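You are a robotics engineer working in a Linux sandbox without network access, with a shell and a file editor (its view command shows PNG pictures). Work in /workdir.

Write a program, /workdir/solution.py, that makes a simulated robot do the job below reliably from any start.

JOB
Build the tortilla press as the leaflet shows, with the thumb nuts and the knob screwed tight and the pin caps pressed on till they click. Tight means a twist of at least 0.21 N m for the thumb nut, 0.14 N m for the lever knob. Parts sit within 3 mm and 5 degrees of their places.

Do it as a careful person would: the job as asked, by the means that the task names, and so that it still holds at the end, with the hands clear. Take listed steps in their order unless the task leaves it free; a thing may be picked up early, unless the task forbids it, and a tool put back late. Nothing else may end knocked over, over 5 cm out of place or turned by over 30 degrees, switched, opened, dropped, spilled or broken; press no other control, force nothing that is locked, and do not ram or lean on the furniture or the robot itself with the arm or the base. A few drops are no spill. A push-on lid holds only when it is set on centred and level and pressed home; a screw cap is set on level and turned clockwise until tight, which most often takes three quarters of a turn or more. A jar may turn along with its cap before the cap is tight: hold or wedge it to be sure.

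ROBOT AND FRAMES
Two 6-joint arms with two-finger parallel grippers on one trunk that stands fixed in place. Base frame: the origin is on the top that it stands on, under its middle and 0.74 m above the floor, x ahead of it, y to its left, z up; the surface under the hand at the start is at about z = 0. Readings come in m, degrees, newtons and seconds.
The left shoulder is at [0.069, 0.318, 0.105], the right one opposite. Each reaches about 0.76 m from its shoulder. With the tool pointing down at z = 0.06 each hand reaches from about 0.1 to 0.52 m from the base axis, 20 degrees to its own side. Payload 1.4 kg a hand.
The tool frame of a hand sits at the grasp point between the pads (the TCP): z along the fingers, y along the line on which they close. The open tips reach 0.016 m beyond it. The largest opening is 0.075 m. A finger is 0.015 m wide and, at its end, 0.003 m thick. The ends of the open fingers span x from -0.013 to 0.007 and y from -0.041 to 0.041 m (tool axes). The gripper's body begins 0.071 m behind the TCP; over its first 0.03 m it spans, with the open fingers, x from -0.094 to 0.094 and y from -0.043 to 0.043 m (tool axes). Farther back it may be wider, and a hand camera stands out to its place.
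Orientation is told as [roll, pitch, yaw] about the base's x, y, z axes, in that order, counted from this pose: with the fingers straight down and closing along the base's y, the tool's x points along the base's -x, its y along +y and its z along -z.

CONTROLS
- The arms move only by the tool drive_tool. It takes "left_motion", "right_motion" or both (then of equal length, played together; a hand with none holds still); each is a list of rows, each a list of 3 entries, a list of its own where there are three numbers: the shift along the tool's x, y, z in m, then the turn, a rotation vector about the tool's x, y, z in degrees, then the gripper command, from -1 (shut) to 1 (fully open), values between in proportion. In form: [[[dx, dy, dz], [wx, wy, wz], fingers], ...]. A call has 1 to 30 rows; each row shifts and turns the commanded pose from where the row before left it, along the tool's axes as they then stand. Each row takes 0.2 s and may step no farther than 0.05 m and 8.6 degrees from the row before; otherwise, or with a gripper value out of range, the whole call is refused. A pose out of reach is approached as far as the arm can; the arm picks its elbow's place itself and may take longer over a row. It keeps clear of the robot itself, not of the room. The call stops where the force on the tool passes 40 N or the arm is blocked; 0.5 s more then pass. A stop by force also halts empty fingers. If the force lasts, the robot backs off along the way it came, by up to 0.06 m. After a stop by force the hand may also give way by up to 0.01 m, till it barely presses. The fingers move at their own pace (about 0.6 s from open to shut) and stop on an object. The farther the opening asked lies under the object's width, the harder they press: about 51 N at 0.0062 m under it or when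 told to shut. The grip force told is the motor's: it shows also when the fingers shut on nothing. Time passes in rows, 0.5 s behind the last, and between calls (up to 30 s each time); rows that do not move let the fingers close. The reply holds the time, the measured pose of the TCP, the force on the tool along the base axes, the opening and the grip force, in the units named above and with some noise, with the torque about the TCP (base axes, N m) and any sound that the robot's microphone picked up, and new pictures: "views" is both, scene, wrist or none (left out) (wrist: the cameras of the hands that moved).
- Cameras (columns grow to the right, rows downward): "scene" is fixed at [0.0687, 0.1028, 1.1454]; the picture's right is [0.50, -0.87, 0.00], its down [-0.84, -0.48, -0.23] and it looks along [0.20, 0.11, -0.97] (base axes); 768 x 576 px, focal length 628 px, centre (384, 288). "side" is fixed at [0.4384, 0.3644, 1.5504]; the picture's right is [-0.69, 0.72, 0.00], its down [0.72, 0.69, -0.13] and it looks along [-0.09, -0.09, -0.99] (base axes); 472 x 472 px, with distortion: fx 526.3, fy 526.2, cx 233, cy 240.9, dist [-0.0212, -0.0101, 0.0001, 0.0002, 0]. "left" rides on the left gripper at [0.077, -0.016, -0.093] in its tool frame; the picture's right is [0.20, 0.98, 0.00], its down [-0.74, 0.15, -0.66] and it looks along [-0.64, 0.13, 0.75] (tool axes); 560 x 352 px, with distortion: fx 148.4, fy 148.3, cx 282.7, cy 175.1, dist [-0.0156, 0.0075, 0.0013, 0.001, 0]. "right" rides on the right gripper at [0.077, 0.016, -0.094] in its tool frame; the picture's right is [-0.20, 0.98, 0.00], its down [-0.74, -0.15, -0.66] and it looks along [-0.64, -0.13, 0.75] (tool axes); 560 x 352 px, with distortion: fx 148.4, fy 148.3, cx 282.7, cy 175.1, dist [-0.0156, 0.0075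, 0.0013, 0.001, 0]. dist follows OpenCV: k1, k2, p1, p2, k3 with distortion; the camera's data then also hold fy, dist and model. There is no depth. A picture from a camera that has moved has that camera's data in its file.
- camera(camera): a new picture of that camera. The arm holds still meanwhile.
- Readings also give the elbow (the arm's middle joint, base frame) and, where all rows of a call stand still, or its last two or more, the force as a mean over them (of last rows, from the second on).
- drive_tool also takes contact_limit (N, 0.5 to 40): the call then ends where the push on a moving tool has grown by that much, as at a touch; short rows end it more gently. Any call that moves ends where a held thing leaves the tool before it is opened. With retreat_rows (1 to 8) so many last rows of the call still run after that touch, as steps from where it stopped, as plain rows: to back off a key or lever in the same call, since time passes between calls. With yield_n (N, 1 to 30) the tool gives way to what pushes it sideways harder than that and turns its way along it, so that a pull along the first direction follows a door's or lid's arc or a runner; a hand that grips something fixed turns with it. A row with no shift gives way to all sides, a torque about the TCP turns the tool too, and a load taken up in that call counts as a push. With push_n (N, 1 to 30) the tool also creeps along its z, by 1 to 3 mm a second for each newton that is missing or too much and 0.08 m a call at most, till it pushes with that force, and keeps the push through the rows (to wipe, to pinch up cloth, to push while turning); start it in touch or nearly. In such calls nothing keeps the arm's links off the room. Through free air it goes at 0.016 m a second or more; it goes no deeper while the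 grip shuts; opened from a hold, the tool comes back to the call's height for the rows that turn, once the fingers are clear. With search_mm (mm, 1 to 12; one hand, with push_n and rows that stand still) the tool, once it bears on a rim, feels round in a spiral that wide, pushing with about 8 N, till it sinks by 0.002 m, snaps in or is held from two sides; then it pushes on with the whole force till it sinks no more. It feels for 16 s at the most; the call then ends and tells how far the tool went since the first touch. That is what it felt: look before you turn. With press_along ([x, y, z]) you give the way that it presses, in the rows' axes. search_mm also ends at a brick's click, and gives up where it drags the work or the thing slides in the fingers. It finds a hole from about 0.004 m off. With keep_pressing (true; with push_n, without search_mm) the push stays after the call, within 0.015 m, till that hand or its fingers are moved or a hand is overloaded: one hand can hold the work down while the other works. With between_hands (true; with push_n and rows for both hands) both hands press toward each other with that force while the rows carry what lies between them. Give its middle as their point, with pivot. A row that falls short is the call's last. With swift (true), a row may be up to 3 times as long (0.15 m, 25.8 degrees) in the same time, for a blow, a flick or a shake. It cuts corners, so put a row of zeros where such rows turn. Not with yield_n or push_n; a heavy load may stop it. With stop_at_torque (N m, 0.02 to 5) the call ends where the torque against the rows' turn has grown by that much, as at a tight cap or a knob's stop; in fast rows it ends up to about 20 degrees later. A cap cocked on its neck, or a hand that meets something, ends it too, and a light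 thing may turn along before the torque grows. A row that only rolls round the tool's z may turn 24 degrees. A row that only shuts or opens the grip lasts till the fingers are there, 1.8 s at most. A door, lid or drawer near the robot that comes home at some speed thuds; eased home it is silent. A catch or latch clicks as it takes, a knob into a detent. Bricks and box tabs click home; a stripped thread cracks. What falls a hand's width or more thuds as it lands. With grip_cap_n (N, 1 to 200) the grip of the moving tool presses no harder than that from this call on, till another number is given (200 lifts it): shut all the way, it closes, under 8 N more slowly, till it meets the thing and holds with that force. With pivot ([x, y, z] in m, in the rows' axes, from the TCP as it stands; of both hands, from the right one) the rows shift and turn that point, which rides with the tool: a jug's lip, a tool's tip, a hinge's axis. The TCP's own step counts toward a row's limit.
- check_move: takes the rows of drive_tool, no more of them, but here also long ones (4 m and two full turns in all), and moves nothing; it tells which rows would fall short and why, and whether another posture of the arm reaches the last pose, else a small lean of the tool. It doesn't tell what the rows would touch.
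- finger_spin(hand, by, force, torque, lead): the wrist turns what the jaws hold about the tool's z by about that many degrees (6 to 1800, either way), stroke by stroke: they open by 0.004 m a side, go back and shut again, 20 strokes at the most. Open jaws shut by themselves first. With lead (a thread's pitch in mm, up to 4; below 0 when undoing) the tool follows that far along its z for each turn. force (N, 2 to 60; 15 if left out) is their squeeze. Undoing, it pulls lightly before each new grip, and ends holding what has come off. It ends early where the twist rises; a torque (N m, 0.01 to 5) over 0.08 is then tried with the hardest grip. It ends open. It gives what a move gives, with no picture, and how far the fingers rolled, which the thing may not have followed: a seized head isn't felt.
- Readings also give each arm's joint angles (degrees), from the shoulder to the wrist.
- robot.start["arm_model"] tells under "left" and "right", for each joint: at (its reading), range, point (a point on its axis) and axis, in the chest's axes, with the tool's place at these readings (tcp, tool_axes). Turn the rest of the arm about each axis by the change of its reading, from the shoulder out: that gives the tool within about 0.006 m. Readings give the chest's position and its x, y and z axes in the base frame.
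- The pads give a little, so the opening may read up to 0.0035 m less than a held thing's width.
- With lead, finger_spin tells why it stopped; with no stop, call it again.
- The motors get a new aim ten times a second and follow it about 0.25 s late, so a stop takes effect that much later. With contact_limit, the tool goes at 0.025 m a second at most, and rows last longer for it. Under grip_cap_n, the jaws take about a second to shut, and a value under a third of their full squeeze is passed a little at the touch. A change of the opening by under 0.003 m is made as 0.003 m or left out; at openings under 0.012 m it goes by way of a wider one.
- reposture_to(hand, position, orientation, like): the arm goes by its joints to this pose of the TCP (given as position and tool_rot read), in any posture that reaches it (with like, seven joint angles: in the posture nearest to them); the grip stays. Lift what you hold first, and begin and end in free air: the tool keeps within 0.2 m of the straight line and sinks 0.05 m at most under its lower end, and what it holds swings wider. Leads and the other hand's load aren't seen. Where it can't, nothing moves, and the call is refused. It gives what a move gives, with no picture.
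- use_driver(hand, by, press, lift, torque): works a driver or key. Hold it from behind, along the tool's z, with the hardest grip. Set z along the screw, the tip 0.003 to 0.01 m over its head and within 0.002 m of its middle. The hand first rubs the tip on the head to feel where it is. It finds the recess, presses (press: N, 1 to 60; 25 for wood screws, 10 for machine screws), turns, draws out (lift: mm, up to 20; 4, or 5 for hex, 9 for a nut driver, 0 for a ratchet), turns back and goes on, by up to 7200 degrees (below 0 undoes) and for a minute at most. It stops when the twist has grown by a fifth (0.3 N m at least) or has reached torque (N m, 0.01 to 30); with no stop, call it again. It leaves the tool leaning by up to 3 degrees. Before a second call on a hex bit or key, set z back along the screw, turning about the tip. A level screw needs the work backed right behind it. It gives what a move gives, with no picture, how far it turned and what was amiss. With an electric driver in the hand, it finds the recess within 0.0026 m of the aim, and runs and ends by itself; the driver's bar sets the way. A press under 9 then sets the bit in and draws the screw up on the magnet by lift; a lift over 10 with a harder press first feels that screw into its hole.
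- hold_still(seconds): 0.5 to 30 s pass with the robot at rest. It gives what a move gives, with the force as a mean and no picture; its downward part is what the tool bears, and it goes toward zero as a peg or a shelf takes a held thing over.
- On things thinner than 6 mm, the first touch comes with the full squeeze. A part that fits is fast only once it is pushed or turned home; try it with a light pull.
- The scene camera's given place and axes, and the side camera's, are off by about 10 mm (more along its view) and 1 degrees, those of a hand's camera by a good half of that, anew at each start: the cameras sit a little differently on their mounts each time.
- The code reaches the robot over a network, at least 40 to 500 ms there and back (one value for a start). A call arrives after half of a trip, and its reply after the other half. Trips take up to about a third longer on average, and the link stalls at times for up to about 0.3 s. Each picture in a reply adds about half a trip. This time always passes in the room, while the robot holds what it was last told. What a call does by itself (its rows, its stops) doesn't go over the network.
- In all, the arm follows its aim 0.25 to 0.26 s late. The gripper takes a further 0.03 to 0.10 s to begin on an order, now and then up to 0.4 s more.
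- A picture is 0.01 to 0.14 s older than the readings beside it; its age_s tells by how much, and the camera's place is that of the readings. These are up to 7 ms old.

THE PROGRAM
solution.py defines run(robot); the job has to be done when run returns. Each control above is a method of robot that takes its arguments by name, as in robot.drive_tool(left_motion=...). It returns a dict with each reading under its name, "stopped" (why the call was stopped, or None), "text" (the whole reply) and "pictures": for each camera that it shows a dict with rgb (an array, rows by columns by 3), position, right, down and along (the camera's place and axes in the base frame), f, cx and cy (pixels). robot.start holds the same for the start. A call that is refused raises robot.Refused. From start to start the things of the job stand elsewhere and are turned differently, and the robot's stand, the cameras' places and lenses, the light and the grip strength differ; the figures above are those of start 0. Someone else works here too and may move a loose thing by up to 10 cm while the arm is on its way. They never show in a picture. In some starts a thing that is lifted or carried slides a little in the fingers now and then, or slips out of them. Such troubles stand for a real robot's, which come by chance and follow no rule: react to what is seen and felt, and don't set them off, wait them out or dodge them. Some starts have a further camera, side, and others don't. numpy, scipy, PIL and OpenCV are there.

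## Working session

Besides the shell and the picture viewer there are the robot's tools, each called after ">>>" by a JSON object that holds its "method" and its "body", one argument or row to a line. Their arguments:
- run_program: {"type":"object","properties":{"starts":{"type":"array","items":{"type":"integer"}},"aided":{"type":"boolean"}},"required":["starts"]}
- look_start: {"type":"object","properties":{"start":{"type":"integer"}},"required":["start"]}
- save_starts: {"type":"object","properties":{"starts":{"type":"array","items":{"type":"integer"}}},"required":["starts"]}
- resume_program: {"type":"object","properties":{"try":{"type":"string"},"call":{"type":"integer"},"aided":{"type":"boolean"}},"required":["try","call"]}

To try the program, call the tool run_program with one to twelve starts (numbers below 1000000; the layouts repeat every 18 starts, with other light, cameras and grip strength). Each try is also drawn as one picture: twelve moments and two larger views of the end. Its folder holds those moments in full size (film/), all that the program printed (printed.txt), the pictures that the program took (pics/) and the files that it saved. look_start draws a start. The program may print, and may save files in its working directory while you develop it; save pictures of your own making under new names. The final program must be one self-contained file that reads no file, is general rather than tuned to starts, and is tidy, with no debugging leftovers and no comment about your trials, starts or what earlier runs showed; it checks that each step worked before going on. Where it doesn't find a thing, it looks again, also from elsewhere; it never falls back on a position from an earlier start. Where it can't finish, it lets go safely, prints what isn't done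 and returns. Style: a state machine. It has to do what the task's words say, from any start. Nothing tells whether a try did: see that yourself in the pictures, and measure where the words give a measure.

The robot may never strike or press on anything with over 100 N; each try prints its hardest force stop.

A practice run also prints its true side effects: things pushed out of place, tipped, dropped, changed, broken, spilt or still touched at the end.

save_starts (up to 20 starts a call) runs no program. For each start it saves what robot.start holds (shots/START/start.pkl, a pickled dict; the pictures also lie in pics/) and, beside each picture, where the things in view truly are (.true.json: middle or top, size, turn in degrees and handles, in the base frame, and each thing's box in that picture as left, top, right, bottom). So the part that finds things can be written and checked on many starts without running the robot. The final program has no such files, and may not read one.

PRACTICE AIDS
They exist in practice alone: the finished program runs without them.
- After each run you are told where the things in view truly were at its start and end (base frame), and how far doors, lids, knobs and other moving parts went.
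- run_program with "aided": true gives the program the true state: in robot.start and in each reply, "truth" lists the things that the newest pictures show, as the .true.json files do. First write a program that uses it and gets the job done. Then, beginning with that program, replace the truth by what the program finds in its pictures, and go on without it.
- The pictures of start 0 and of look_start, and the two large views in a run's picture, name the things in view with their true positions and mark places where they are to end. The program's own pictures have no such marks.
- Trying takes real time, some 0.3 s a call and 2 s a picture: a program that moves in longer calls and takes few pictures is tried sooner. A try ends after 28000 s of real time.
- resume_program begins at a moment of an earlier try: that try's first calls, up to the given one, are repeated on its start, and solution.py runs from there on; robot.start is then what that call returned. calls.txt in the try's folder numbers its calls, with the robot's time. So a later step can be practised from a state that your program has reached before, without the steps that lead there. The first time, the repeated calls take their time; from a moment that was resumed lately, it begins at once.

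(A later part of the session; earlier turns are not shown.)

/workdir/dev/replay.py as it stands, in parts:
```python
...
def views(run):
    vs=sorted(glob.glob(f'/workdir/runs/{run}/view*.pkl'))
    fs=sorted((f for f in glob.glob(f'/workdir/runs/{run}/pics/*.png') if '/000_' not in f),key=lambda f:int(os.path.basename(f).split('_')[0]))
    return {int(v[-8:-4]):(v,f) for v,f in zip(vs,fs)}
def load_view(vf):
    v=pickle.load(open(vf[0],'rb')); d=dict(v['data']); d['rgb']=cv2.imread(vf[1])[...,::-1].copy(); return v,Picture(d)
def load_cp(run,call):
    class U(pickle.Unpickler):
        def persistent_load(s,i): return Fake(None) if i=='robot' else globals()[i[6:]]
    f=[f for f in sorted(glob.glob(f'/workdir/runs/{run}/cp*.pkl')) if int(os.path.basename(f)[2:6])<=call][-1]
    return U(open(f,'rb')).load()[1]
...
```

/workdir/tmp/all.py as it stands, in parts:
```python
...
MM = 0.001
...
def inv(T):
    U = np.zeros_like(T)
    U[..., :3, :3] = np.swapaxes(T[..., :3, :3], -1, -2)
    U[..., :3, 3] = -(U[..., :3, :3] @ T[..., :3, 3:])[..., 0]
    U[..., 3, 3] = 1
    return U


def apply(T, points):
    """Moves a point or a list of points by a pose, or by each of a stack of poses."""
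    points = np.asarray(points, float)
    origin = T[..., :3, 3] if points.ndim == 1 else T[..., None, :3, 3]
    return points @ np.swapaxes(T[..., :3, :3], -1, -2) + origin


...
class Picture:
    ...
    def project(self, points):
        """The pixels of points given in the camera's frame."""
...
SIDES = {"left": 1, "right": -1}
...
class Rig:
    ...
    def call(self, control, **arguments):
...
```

```bash
cd /workdir/dev; export OMP_NUM_THREADS=1; cat > t_ov.py <<'E'
# t_ov.py RUN call[,x,y,z[,half]]... : overlay (or raw) crops
from replay import *
ims=[]
for spec in sys.argv[1:]:
    run,*r=spec.split(','); vs=views(run); c,x,y,z,h=(list(map(int,r))+[60])[:5]; v,p=load_view(vs[c])
    C=v['arms'][v['camera']][2] if v['camera'] in SIDES else load_cp(run,c).fixed_cameras[v['camera']].pose
    u=p.project(apply(inv(C),np.array([x,y,z])*MM))
    f=glob.glob(f'/workdir/runs/{run}/ov{c:04d}_*.jpg'); im=cv2.imread(f[0]) if f else cv2.resize(p.rgb[...,::-1],None,fx=2,fy=2,interpolation=cv2.INTER_CUBIC)
    im=cv2.getRectSubPix(im,(4*h,4*h),(float(2*u[0]),float(2*u[1]))); ims.append(cv2.resize(im,(400,400),interpolation=cv2.INTER_CUBIC))
while len(ims)%4 and len(ims)>4: ims.append(ims[0]*0)
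cv2.imwrite('/workdir/tmp/a.png',np.vstack([np.hstack(ims[i:i+4]) for i in range(0,len(ims),4)]))
E
python - <<'E'
import pickle
v=pickle.load(open('/workdir/runs/047_start41/view0079.pkl','rb')); print([(k,(T[:3,3]*1000).round()) for k,T,f in v['things'] if f], [t for t in v['truth'] if 'nut' in t['name']])
E
python t_ov.py 047_start50,116,244,61,8,45 047_start50,121,244,61,8,45 047_start50,125,244,61,8,45 047_start48,70,169,568,8,45 047_start48,76,169,568,8,45 047_start37,131,125,-515,10,50 047_start41,77,350,-60,240,70 047_start41,79,350,-60,240,70
```

```text
[('nut', array([255.,  96., 213.]))] [{'name': 'thumb nut', 'centre': [0.047, -0.069, 0.008], 'size': [0.028, 0.028, 0.015], 'yaw': 111.0, 'tilt': 0, 'foot_top_z': [0.0, 0.015]}, {'name': 'thumb nut', 'centre': [0.263, 0.077, 0.211], 'size': [0.028, 0.028, 0.015], 'yaw': 113.0, 'tilt': 84, 'foot_top_z': [0.193, 0.229]}, {'name': 'thumb nut', 'centre': [0.11, -0.077, 0.008], 'size': [0.028, 0.028, 0.015], 'yaw': -8.0, 'tilt': 0, 'foot_top_z': [0.0, 0.015]}, {'name': 'thumb nut', 'centre': [0.251, -0.257, 0.008], 'size': [0.028, 0.028, 0.015], 'yaw': 158.0, 'tilt': 0, 'foot_top_z': [0.0, 0.015]}]
```

View /workdir/tmp/a.png

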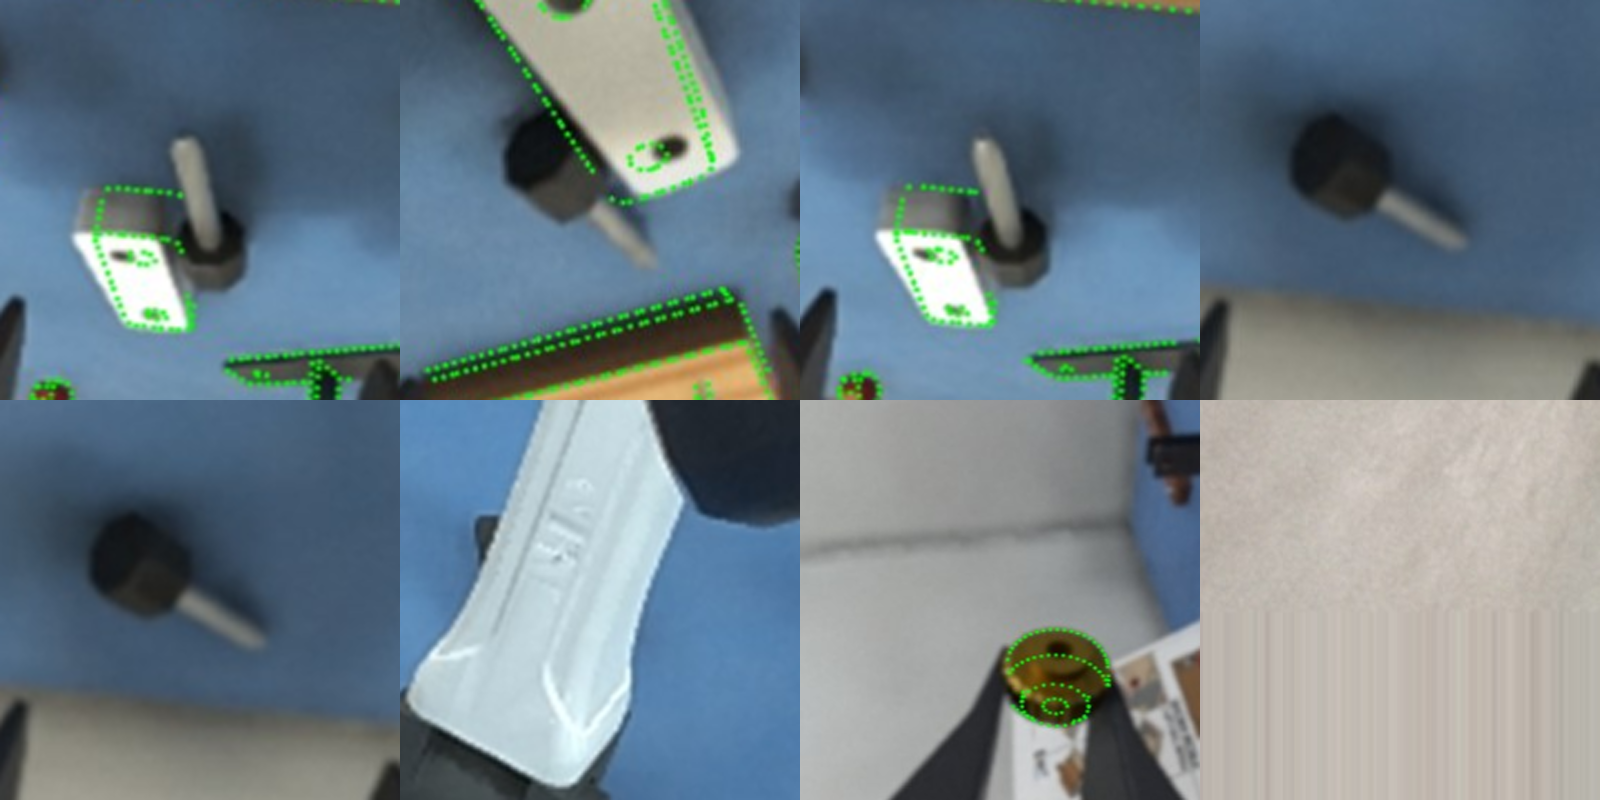

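```bash
cd /workdir; wc -l src/*; cat src/s09*
```

```text
   137 src/s01_math.py
   303 src/s02_shapes.py
   231 src/s03_vision.py
   147 src/s04_belief.py
   215 src/s05_arm.py
   177 src/s06_space.py
   151 src/s07_grips.py
   260 src/s08_rig.py
   485 src/s09_search.py
   248 src/s10_plan.py
   187 src/s11_skills.py
   460 src/s12_job.py
  3001 total
# ---------------------------------------------------------------------------------------------
# Finding the parts
# ---------------------------------------------------------------------------------------------

RING, MATCH = 32, 0.5


@dataclass(eq=False)
class Guise:
    """A way in which a kind of part lies on the table, and the yaws that tell its turns apart.

    A sighting counts when its likeness in colour plus twice its edge score reaches the bar.
    """

    kind: str
    paint: str
    bar: float
    yaws: range
    lying: np.ndarray
    wobble: float = 0.05

    @property
    def upright(self):
        return self.lying[2, 2] > 0.8

    def tipped(self, axis, degrees, yaws):
        """The same part after it has tumbled about one of its axes."""
        turned = turn(axis, degrees)
        lowest = apply(turned, SHAPES[self.kind].points)[:, 2].min()
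        return replace(self, yaws=yaws, lying=raised(turned, 0.3 * MM - lowest), bar=self.bar - 0.1, wobble=2.0)

    @cached_property
    def probes(self):
        """Two rings round the part, on the table and at its top, and then points inside it."""
        shape = SHAPES[self.kind]
        points = np.random.default_rng(0).uniform(shape.low, shape.high, (4000, 3))
        inner = np.any([(points @ normals.T < offsets - 1 * MM).all(1) for normals, offsets, *_ in shape.solids], 0)
        body = apply(self.lying, shape.points)
        hull = cv2.convexHull(body[:, :2].astype(np.float32), clockwise=False)[:, 0]
        sides = np.roll(hull, -1, 0) - hull
        ends = np.cumsum(norm(sides))
        stations = np.linspace(0, ends[-1], RING, endpoint=False)
        i = np.searchsorted(ends, stations)
        along = unit(sides[i])
        rim = hull[i] + sides[i] - along * (ends[i] - stations)[:, None]
        rim += along[:, ::-1] * (1, -1) * (0.005 + 0.04 * shape.radius)
        return np.vstack([ring(rim, 0), ring(rim, body[:, 2].max()), apply(self.lying, points[inner][:48])])

    def probes_at(self, T):
        return apply(T @ inv(self.lying), self.probes)


def guises(kind, paint, bar, yaws, *tumbles, lying=shift()):
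    first = Guise(kind, paint, bar, yaws, lying)
    return kind, [first] + [first.tipped(*tumble) for tumble in tumbles]


ROUND, HALF_TURN, FULL_TURN = range(0, 360, 360), range(0, 180, 15), range(0, 360, 12)
GUISES = dict([
    guises("base", "wood", 2.0, range(-90, 90, 10)),
    guises("plate", "wood", 1.85, range(0, 360, 10)),
    guises("leaflet", "print", 1.9, range(-42, 43, 7), lying=turn(1, 30)),
    guises("lever", "wood", 1.85, range(0, 180, 5), *[(0, side, range(0, 180, 5)) for side in (90, -90)]),
    guises("hinge", "light", 1.85, range(0, 180, 9), (1, 96, FULL_TURN)),
    guises("fork", "dark", 1.7, range(0, 180, 9), (1, 93, FULL_TURN)),
    guises("rest", "wood", 1.6, range(0, 180, 10)),
    guises("pad", "light", 2.0, HALF_TURN, (0, 90, HALF_TURN)),
    guises("knob", "red", 1.9, ROUND, (0, 180, ROUND), (0, 90, FULL_TURN), (0, 67, FULL_TURN)),
    guises("nut", "brass", 1.8, ROUND, (0, 180, ROUND), (0, 90, HALF_TURN), (0, -90, HALF_TURN)),
    guises("pin", "dark", 1.35, FULL_TURN, (0, 9, FULL_TURN), (0, -90, range(0, 45, 15)), lying=at(z=11.2)),
    guises("cap", "red", 1.4, range(-60, 90, 60), (0, 90, range(0, 45, 15)), lying=at(z=11.1)),
])
COUNTS = {"nut": 4, "pin": 2, "cap": 2}
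RIVALS = (("base", "plate"), ("leaflet",), ("lever", "hinge", "fork", "rest", "pad"), ("knob", "nut", "pin", "cap"))
GROOVES = [end @ at(x, 29) for end in TWICE for x in (-30, 30)]
TWO_ENDED, PROVEN = ("base", "plate", "lever", "cap"), 4.0
SWIVEL = np.eye(6)[0]
OVERLOOK, DRAWN_UP, LEANING_OUT = np.array([(0, 0, -5, 85, 0, 0), (0, -22, -8, 78, 0, 0), (0, 10, -20, 80, 0, 0)])
TOUR = ((0, 90), (45, -100), (-40, 0), (15, 0), (-55, 100), (0, -100), (60, 90), (-55, -100))


@cache
def marks(kind):
    """The edges of a part that would lie elsewhere if it were turned end for end."""
    shape = copy.copy(SHAPES[kind])
    odd = cKDTree(apply(TWICE[1], shape.points)).query(shape.points)[0] > 2 * MM
    shape.samples = [np.vstack(shape.samples)[odd]]
    return shape.done()


def edge_proof(fit):
    """How many more edges a fit meets than it would by chance."""
    return (fit.score - 0.22) * fit.size if fit else 0.0


def marks_proof(picture, kind, T, hidden):
    """How much better a part's marks meet the picture's edges at T than turned end for end."""
    as_is, turned = (refine(picture, marks(kind), U, spread(0.3, 0.1), hidden, np.zeros(6)) for U in T @ TWICE)
    return edge_proof(as_is) - edge_proof(turned)


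def mouth_proof(picture, kind, T, hidden):
    """Whether a cap's end that faces the camera has a hole in it, or none, as it should at T."""
    facing = unit(inv(T)[:3, 3])[1]
    face = np.vstack([disc(radius, corners=16) for radius in (6.8, 8, 1.2, 2.5, 3.8)])
    points = apply(T, ring(face, np.sign(facing) * CAP_HALF, "y") * MM)
    if abs(facing) < 0.5 or norm(T[:3, 3]) > 0.3 or hidden(points).any() or not picture.cells(points)[0].all():
        return 0.0
    values, plane = picture.rgb[picture.cells(points)][:, 0], np.c_[face, np.ones(len(face))]
    misses = values - plane @ np.linalg.lstsq(plane[:32], values[:32], rcond=None)[0]
    rim, middle = (np.sqrt(np.mean(some ** 2)) for some in (misses[:32], misses[32:]))
    return np.sign(facing) * np.clip(6 * (middle / (rim + 0.5) - 1.9), -5, 5) * (rim < 5)


def painted_share(picture, guise, T, hidden):
    """How much of what can be seen of a part at T has the part's colour."""
    points = guise.probes_at(T)[2 * RING:]
    cells = picture.cells(points)
    shown = (cells[0] > 0) & ~hidden(points)
    return picture.paints[guise.paint][cells][shown].sum() / (shown.sum() + 1)


def largest_first(thing):
    return thing.kind == "leaflet", -thing.shape.radius


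def stands(spots):
    """Poses on the table from rows of x, y and yaw."""
    poses = turn(2, spots[:, 2])
    poses[:, :2, 3] = spots[:, :2]
    return poses


def onto_table(camera, points):
    """Where the lines of sight through points meet the table, all in the camera's frame."""
    fall = np.maximum(-points @ camera[2, :3], 0.1 * norm(points))
    return points * (camera[2, 3] / fall)[..., None]


def resemblance(picture, guise, cells, free):
    """From a part's probes: the share of it in free view, and how much that looks like the part."""
    free = free * (cells[0] > 0)
    paint, table = (picture.paints[name][cells] * free for name in (guise.paint, "table"))
    shown = free[..., 2 * RING:].mean(-1)
    painted = (paint + free - table)[..., 2 * RING:].mean(-1) / np.maximum(shown, 0.01) - 1
    other = free - paint if guise.kind == "leaflet" else np.maximum(table, 0.4 * (free - paint))
    clear = np.maximum(other[..., :RING], other[..., RING:2 * RING])
    known = np.maximum(np.minimum(free[..., :RING], free[..., RING:2 * RING]), clear)
    return shown, np.maximum(painted, 0) * (clear + 0.5 * (1 - known)).mean(-1)


class Search:
    """Looks through one picture for parts of the right colour and outline with table round them."""

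    def __init__(self, picture, camera, hidden):
        self.picture, self.into, self.eye = picture, inv(camera), camera[:3, 3]
        columns, rows = (np.arange(2, size, 4) for size in picture.size)
        self.rays = picture.rays(grid(rows, columns)[:, ::-1])
        covered = hidden(onto_table(camera, self.rays)).reshape(len(rows), -1).astype(np.uint8)
        self.free = 1 - cv2.resize(cv2.dilate(covered, np.ones((2, 2))), tuple(picture.size))

    def match(self, guise, poses, in_view):
        """Scores for poses on the table; they fade where less than the share in_view is shown."""
        scores = []
        for some in np.array_split(poses, 1 + len(poses) // 1000):
            cells = self.picture.cells(apply(self.into @ some, guise.probes))
            shown, likeness = resemblance(self.picture, guise, cells, self.free[cells])
            scores.append(likeness * ramp(shown, in_view - 0.3, in_view))
        return np.concatenate(scores)

    def candidates(self, guise, count, low, high, in_view, slant=0.4):
        """The likeliest poses for a part on the table between two corners."""
        shape = SHAPES[guise.kind]
        breadth = np.median(shape.high - shape.low)
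        step, centre = np.clip(breadth / 5, 0.004, 0.02), guise.probes[2 * RING:].mean(0)
        places = grid(np.arange(low[0], high[0], step), np.arange(low[1], high[1], step), centre[2:])
        far, cells = norm(places - self.eye), self.picture.cells(apply(self.into, places))
        painted = cv2.dilate(self.picture.paints[guise.paint], np.ones((5, 5)))[cells] > 0.5
        places = places[painted & (self.picture.paints["table"][cells] < 0.6) & (self.free[cells] > 0) & (cells[0] > 0)
                        & (self.eye[2] > slant * far) & (self.picture.focal[0] * breadth > 8 * far)]
        spots = np.c_[np.repeat(places[:, :2], len(guise.yaws), 0), np.tile(guise.yaws, len(places))]
        spots[:, :2] -= apply(turn(2, spots[:, 2]), centre)[:, :2]
        scores = self.match(guise, stands(spots), in_view)
        found = []
        while len(found) < count and len(spots) and scores.max() > 0.6 * MATCH:
            spot = spots[scores.argmax()]
            scores[norm(spots[:, :2] - spot[:2]) < max(0.6 * shape.radius, 0.016)] = 0
            for share in (0.5, 0.25):
                near = spot + grid(*[range(-2, 3)] * 3) * share * (step, step, guise.yaws.step % 360)
                values = self.match(guise, stands(near), in_view)
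                spot = near[values > values.max() - 0.01].mean(0)
            found.append(stands(spot[None])[0])
        return found


class Finder(Rig):
    """Keeps track of which things are found and which are missing; the kinds in upset may have tumbled."""

    def __init__(self, robot):
        super().__init__(robot)
        self.missing = [Thing(self.belief, kind) for kind in GUISES for _ in range(COUNTS.get(kind, 1))]
        self.upset = set()
        self.fixed_cameras = {name: Frame(self.belief, None, Picture(data).stated_pose, spread((10, 10, 15), 1))
                              for name, data in robot.start["pictures"].items() if name not in SIDES}

    def forget(self, thing):
        thing.hand_to(None)
        self.things.remove(thing)
        self.missing.append(thing)

    def doubt(self, viewer, thing):
        """How far, across the line of sight, a thing may lie from where a camera expects it."""
        T, _, covariance = self.belief.relation(viewer, thing)
        sight = unit(inv(T)[:3, 3] - thing.shape.middle)
        A = (np.eye(3) - np.outer(sight, sight)) @ adjoint(pose(None, -thing.shape.middle))[:3]
        return np.sqrt(np.trace(A @ covariance @ A.T))

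    def recheck(self, picture, viewer, thing, leeway=None):
        """Measures a thing that lies on the table; forgets it if it plainly is not there."""
        hidden, guise = self.screen(viewer, [thing]), thing.guise

        def probe(T):
            points = guise.probes_at(T)
            return picture.cells(points), ~hidden(onto_table(viewer.pose, points))

        T = inv(viewer.pose) @ thing.pose
        doubt = self.doubt(viewer, thing) / thing.shape.radius
        (rows, columns), free = probe(T)
        shown = (free & (rows > 0))[2 * RING:]
        if doubt > 0.6 + 0.006 / thing.shape.radius or (shown.mean() < 0.15 and thing.kind != "base"):
            return None
        fit = self.observe(picture, viewer, thing, leeway,
                           lambda U: doubt < 0.2 or resemblance(picture, guise, *probe(U))[1] > 0.3)
        sight = viewer.pose[:3, 3] - thing.centre
        pixels = picture.focal[0] * np.median(thing.shape.high - thing.shape.low) / norm(sight)
        if doubt < 0.3 and pixels > (16 if fit else 8) and not (fit and 1.3 + 2 * fit.score > guise.bar):
            bare = (picture.paints["table"][rows, columns][2 * RING:] * shown).mean()
            plain = shown.mean() > 0.85 and norm(sight) < 0.25 and unit(sight)[2] > 0.7
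            if bare > (0.55 if fit or thing.kind != "base" else 0.12) or plain and not (fit and thing.kind == "base"):
                self.forget(thing)
                return None
        if fit:
            thing.seen_close |= norm(sight) < 0.3 and shown.mean() > 0.6
            self.tell_ends(picture, viewer, thing)
        return fit

    def tell_ends(self, picture, viewer, thing):
        """Weighs the marks that tell one end of a thing from the other; turns it round if they say so."""
        if thing.kind in TWO_ENDED and thing.proof < 5 * PROVEN:
            T, hidden = inv(viewer.pose) @ thing.pose, self.screen(viewer, [thing])
            thing.proof += (mouth_proof if thing.kind == "cap" else marks_proof)(picture, thing.kind, T, hidden)
            if thing.proof < -1:
                thing.rebase(TWICE[1])
                thing.proof = -thing.proof

    def tell_lie(self, picture, viewer, thing):
        """In a close and slanting view, weighs the ways in which a thing could lie; tells whether it did."""
        hidden, centre, found = self.screen(viewer, [thing]), thing.centre, {}
        sight = viewer.pose[:3, 3] - centre
        if norm(sight) > 0.26 + thing.shape.radius or unit(sight)[2] > 0.79:
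            return False
        search, gains = Search(picture, viewer.pose, hidden), np.zeros_like(thing.lie_proofs)
        for lie, guise in enumerate(GUISES[thing.kind]):
            spin = np.r_[0, 0, 0, guise.lying[2, :3]] * 0.45 * (guise.yaws.step % 360) * DEG
            for stand in search.candidates(guise, 1, centre - 0.02, centre + 0.02, 0.9, slant=0.2):
                T = search.into @ stand @ guise.lying
                fit = fit_shape(picture, thing.shape, T, spread(2, 2) + np.outer(spin, spin), hidden)
                gains[lie], found[lie] = edge_proof(fit), stand
        proofs = thing.lie_proofs + np.maximum(gains - gains.max(), -1.5 * PROVEN)
        lie = proofs.argmax()
        if lie in found:
            self.forget(thing)
            self.adopt(picture, viewer, thing, lie, found[lie])
            thing.lie_proofs = proofs
        return lie in found

    def crowded(self, thing, viewer):
        """Whether a thing would lie in another, or could be one of its kind that is known already."""
        points = thing.guise.probes_at(thing.pose)[2 * RING:]
        for other in self.things:
            if (shape_distance(other.shape, apply(inv(other.pose), points)) < 0).mean() > 0.2:
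                return True
            if other.kind == thing.kind and norm(other.centre - thing.centre) < 0.015 + 2.5 * self.doubt(viewer, other):
                return True
        return False

    def try_place(self, picture, viewer, thing, lie, stand):
        """Sets a missing thing where the search puts it, and gives its fit there."""
        thing.lie = lie
        guise, wobble = thing.guise, thing.guise.wobble
        thing.put(None, stand @ guise.lying, spread(0.01, 0.01))
        thing.blur(thing.looseness((60, 60, 0.14 + wobble / 5), (wobble, wobble, 0.45 * guise.yaws.step)))
        if self.crowded(thing, viewer):
            return None
        T, _, prior = self.belief.relation(viewer, thing)
        sight = unit(inv(T)[:3, 3] - thing.shape.middle)
        located = np.pad(np.eye(3) - np.outer(sight, sight), (0, 3)) / (0.002 + 0.045 * thing.shape.radius) ** 2
        fit = fit_shape(picture, thing.shape, T, np.linalg.inv(np.linalg.inv(prior) + located), self.screen(viewer))
        return fit if fit and fit.score > GOOD_FIT and fit.size > 15 else None

    def adopt(self, picture, viewer, thing, lie, stand):
        """Counts a missing thing as found where the search puts it, if it fits there."""
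        fit = self.try_place(picture, viewer, thing, lie, stand)
        if fit:
            self.belief.absorb(viewer, thing, fit)
            self.missing.remove(thing)
            self.things.append(thing)
            thing.proof, thing.seen_close = 0.0, False
            thing.doubt_lie(thing.kind in self.upset)
            self.tell_ends(picture, viewer, thing)

    def offers(self, picture, viewer, search, kind, leniency):
        """Places where a missing kind of part seems to lie, as (merit, kind, lie, stand)."""
        wanted, in_view = [thing for thing in self.missing if thing.kind == kind], 0.9 - leniency
        corners = (-0.02, -self.walls[2]), (self.walls[0] + 0.02, self.walls[1])
        for lie, guise in enumerate(GUISES[kind][:None if kind in self.upset else 1] if wanted else []):
            places = search.candidates(guise, len(wanted) + 2, *corners, in_view)
            if kind == "pin" and lie == 0:
                places += [t.pose @ groove for t in self.things if t.kind == "rest" for groove in GROOVES]
            for stand in places:
                score = search.match(guise, stand[None], in_view)[0]
                fit = score > MATCH and self.try_place(picture, viewer, wanted[0], lie, stand)
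                if fit and score + 2 * fit.score > guise.bar - leniency:
                    yield score + 2 * fit.score - guise.bar, kind, lie, stand

    def scan(self, picture, viewer, leniency=0.0):
        """Checks the known things in a picture, and looks through it for the missing ones."""
        for thing in sorted(self.things, key=largest_first):
            if thing.parent is None and not (thing.lie_unsure and self.tell_lie(picture, viewer, thing)):
                self.recheck(picture, viewer, thing, self.leeway(thing) if thing.kind == "cap" else None)
        search = Search(picture, viewer.pose, self.screen(viewer))
        self.note_table(picture, viewer, search)
        for kinds in RIVALS:
            offers = [offer for kind in kinds for offer in self.offers(picture, viewer, search, kind, leniency)]
            for _, kind, lie, stand in sorted(offers, key=lambda offer: -offer[0]):
                thing = next((thing for thing in self.missing if thing.kind == kind), None)
                if thing:
                    self.adopt(picture, viewer, thing, lie, stand)
            if offers:
                search = Search(picture, viewer.pose, self.screen(viewer))

    def note_table(self, picture, viewer, search):
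        """Walls may stand at the table's edges: widens the free room to the table that is surely there."""
        table = cv2.erode(((picture.paints["table"] > 0.7) & (search.free > 0)).astype(np.uint8), np.ones((5, 5)))
        rays = search.rays[table[2::4, 2::4].ravel() > 0]
        rays = rays[-rays @ viewer.pose[2, :3] > 0.35 * norm(rays)]
        if len(rays) > 50:
            J = viewer.jacobian()
            errors = 2 * np.linalg.cholesky(J @ self.belief.covariance @ J.T).T
            reaches = [np.sort(apply(camera, onto_table(camera, rays)) @ WALL_WAYS.T, 0)[-8]
                       for camera in viewer.pose @ twist(np.vstack([errors, -errors]))]
            self.walls = np.maximum(self.walls, np.min(reaches, 0))

    def look(self, arm, *wanted, others=0):
        """Measures the wanted things, and some others in view; tells whether it saw the first."""
        picture = self.wrist_picture(arm)
        into = inv(arm.camera.pose)
        points = {t: apply(into, t.centre) for t in self.things if t not in wanted and t.parent is None}
        shown = [t for t, point in points.items() if picture.shows(point, picture.project(point))]
        shown.sort(key=lambda t: norm(points[t]) - 1.5 * t.shape.radius)
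        fits = {}
        for thing in sorted({*wanted, *shown[:others]}, key=largest_first):
            if thing is arm.held and thing.kind == "pin":
                continue  # It swings in the fingers along this camera's line of sight.
            measure = self.recheck if thing.parent is None else self.observe
            fits[thing] = measure(picture, arm.camera, thing, self.leeway(thing) if thing in wanted else None)
        return fits.get(wanted[0]) is not None

    def scan_with(self, camera, leniency=0.0):
        """Scans a new picture from a hand, or from a fixed camera given by name."""
        if camera in self.arms:
            self.scan(self.wrist_picture(camera), camera.camera, leniency)
        else:
            self.scan(self.picture(camera), self.fixed_cameras[camera], leniency)

    def parking(self, arm):
        """A posture drawn up and swung as far out of the way as the walls allow."""
        qs = np.vstack([LEANING_OUT, *[DRAWN_UP] * 7]) + np.outer((80, 80, 60, 40, 20, 10, 0, -15), SWIVEL) * arm.side
        gaps = Space(arm, FULL_OPENING, [], self.walls).clearance(qs)
        return qs[np.minimum(gaps, 0.02).argmax()]

    def park(self, arm):
        q = self.parking(arm)
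        if np.abs(arm.q - q).max() > 8:
            self.travel(arm, q)

    def view(self, arm, thing, avoid=()):
        """Brings a hand's camera near a thing, away from the places to avoid; tells whether it could."""
        leans, steepness = ((-15, -25, -35, -45), 0.5) if thing.lie_unsure else ((20, 0, -20, -40), 0.8)
        yaw, lean, back, aside = grid(np.arange(0, 360, 20), leans, (0, 0.03, 0.07), (0.03, 0, -0.04)).T
        poses = shift(*thing.centre) @ turn(2, yaw) @ turn(1, lean) @ DOWN
        poses = poses @ twist(np.outer(aside, np.r_[X, 0, 0, 0]) - np.outer(back + 0.07 + thing.shape.radius / 2, np.r_[Z, 0, 0, 0]))
        qs, eyes = arm.solve(poses), (poses @ arm.camera.local)[:, :3, 3]
        sights = unit(eyes - thing.centre)
        costs = norm(qs - arm.q) / 150 + back / 0.05 + np.abs(aside) / 0.06 + (3 + 5 * thing.lie_unsure) * np.abs(sights[:, 2] - steepness)
        if thing.kind == "cap":
            costs -= 5 * np.abs(sights @ thing.pose[:3, 1])
        for eye in avoid:
            costs += 3 * ramp(norm(eyes - eye), 0.15, 0)
        good, space = np.flatnonzero(arm.slack(qs) > 4), self.space(arm, FULL_OPENING)
        good = good[np.minimum(space.clearance(qs[good]), space.zone_gap(qs[good])) > 0.025]
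        if len(good):
            self.travel(arm, qs[good[costs[good].argmin()]], FULL_OPENING)
        return len(good) > 0

    def watch(self, arm, thing, base, key=0, postures=()):
        """Brings a hand's camera to where it best tells how a part, near one of its keys, stands to the base.

        It keeps clear of the other arm, also in further postures. Tells whether it found a place.
        """
        how, other, count = HANDLING[thing.kind], self.other(arm), 8000
        point, random = apply(thing.pose, how.keys[key]), np.random.default_rng(int(self.reply["t"]))
        yaw, lean, tilt, far = random.uniform((0, -70, -30, 0.07), (360, 30, 30, 0.24), (count, 4)).T
        poses = turn(2, yaw) @ turn(1, lean) @ turn(0, tilt) @ DOWN
        sights = unit(np.c_[random.uniform((-0.9, -0.7), (0.9, 0.1), (count, 2)), np.ones(count)]) * far[:, None]
        poses[:, :3, 3] = point - (poses[:, :3, :3] @ apply(arm.camera.local, sights)[..., None])[..., 0]
        qs = arm.solve(poses)
        qs = qs[arm.slack(qs) > 4][:400]
        space, balls = self.space(arm, FULL_OPENING), [other.balls(q, FULL_OPENING / 2) for q in (other.q, *postures)]
        space.other = tuple(map(np.concatenate, zip(*balls)))
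        qs = qs[np.minimum(space.clearance(qs), space.zone_gap(qs)) > 0.025][:60]
        priors = {thing: spread(3, 3), base: spread(3, 1)}
        assemblies = {each: self.assembly(each) for each in priors}

        def vagueness(q):
            total = 0.0
            with arm.supposing(q):
                for each, (members, shape) in assemblies.items():
                    T = inv(arm.camera.pose) @ each.pose
                    chosen = arm.lens.outline(shape, T, self.screen(arm.camera, members), gap=4)[0]
                    motion = arm.lens.sensitivity(shape, T, chosen)
                    after = np.linalg.inv(np.linalg.inv(priors[each]) + motion.T @ motion / (1 + len(chosen) / 100))
                    for mark in how.keys:
                        A = adjoint(inv(thing.pose @ shift(*mark)) @ each.pose)[:3] * how.weights[:, None]
                        total += np.trace(A @ after @ A.T)
            return total

        for q in sorted(qs, key=vagueness)[:3]:
            with suppress(Trouble):
                self.travel(arm, q, FULL_OPENING)
                return True
        return False

    def tour(self, wanted):
        """Looks over the table from ever more places, and ever less strictly, while wanted() holds."""
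        for leniency in (0.0, 0.15, 0.3):
            for swivel, roll in TOUR:
                for name in self.fixed_cameras:
                    if wanted():
                        self.scan_with(name, leniency)
                for arm in self.arms:
                    q = OVERLOOK + arm.side * np.array([swivel, 0, 0, 0, 0, roll])
                    if wanted() and self.space(arm, FULL_OPENING).clearance(q[None])[0] > ROOMY:
                        self.travel(arm, q, FULL_OPENING)
                        self.scan_with(arm, leniency)

    def seek(self, kind, wanted):
        """Looks for the missing things of a kind where they were last, then all over the table."""
        for thing in [thing for thing in self.missing if thing.kind == kind and thing.seen_close]:
            for arm in self.nearest_arms(thing):
                if wanted():
                    self.park(self.other(arm))
                    if self.view(arm, thing):
                        self.scan_with(arm)
        if wanted():
            for arm in self.arms:
                self.park(arm)
        self.tour(wanted)

    def inspect(self, thing, arms):
        """Looks at a thing from close by until it is measured and its lie and its ends are told."""
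        eyes = []
        for arm in [arm for arm in arms for _ in range(2)]:
            told = not thing.lie_unsure and (thing.kind not in TWO_ENDED or thing.proof > PROVEN)
            if thing not in self.things or thing.seen_close and told:
                return
            self.park(self.other(arm))
            if self.view(arm, thing, eyes):
                eyes.append(arm.camera.pose[:3, 3])
                self.scan_with(arm)

    def nearest_arms(self, thing):
        return sorted(self.arms, key=lambda arm: norm(arm.mount[:3, 3] - thing.centre))
```

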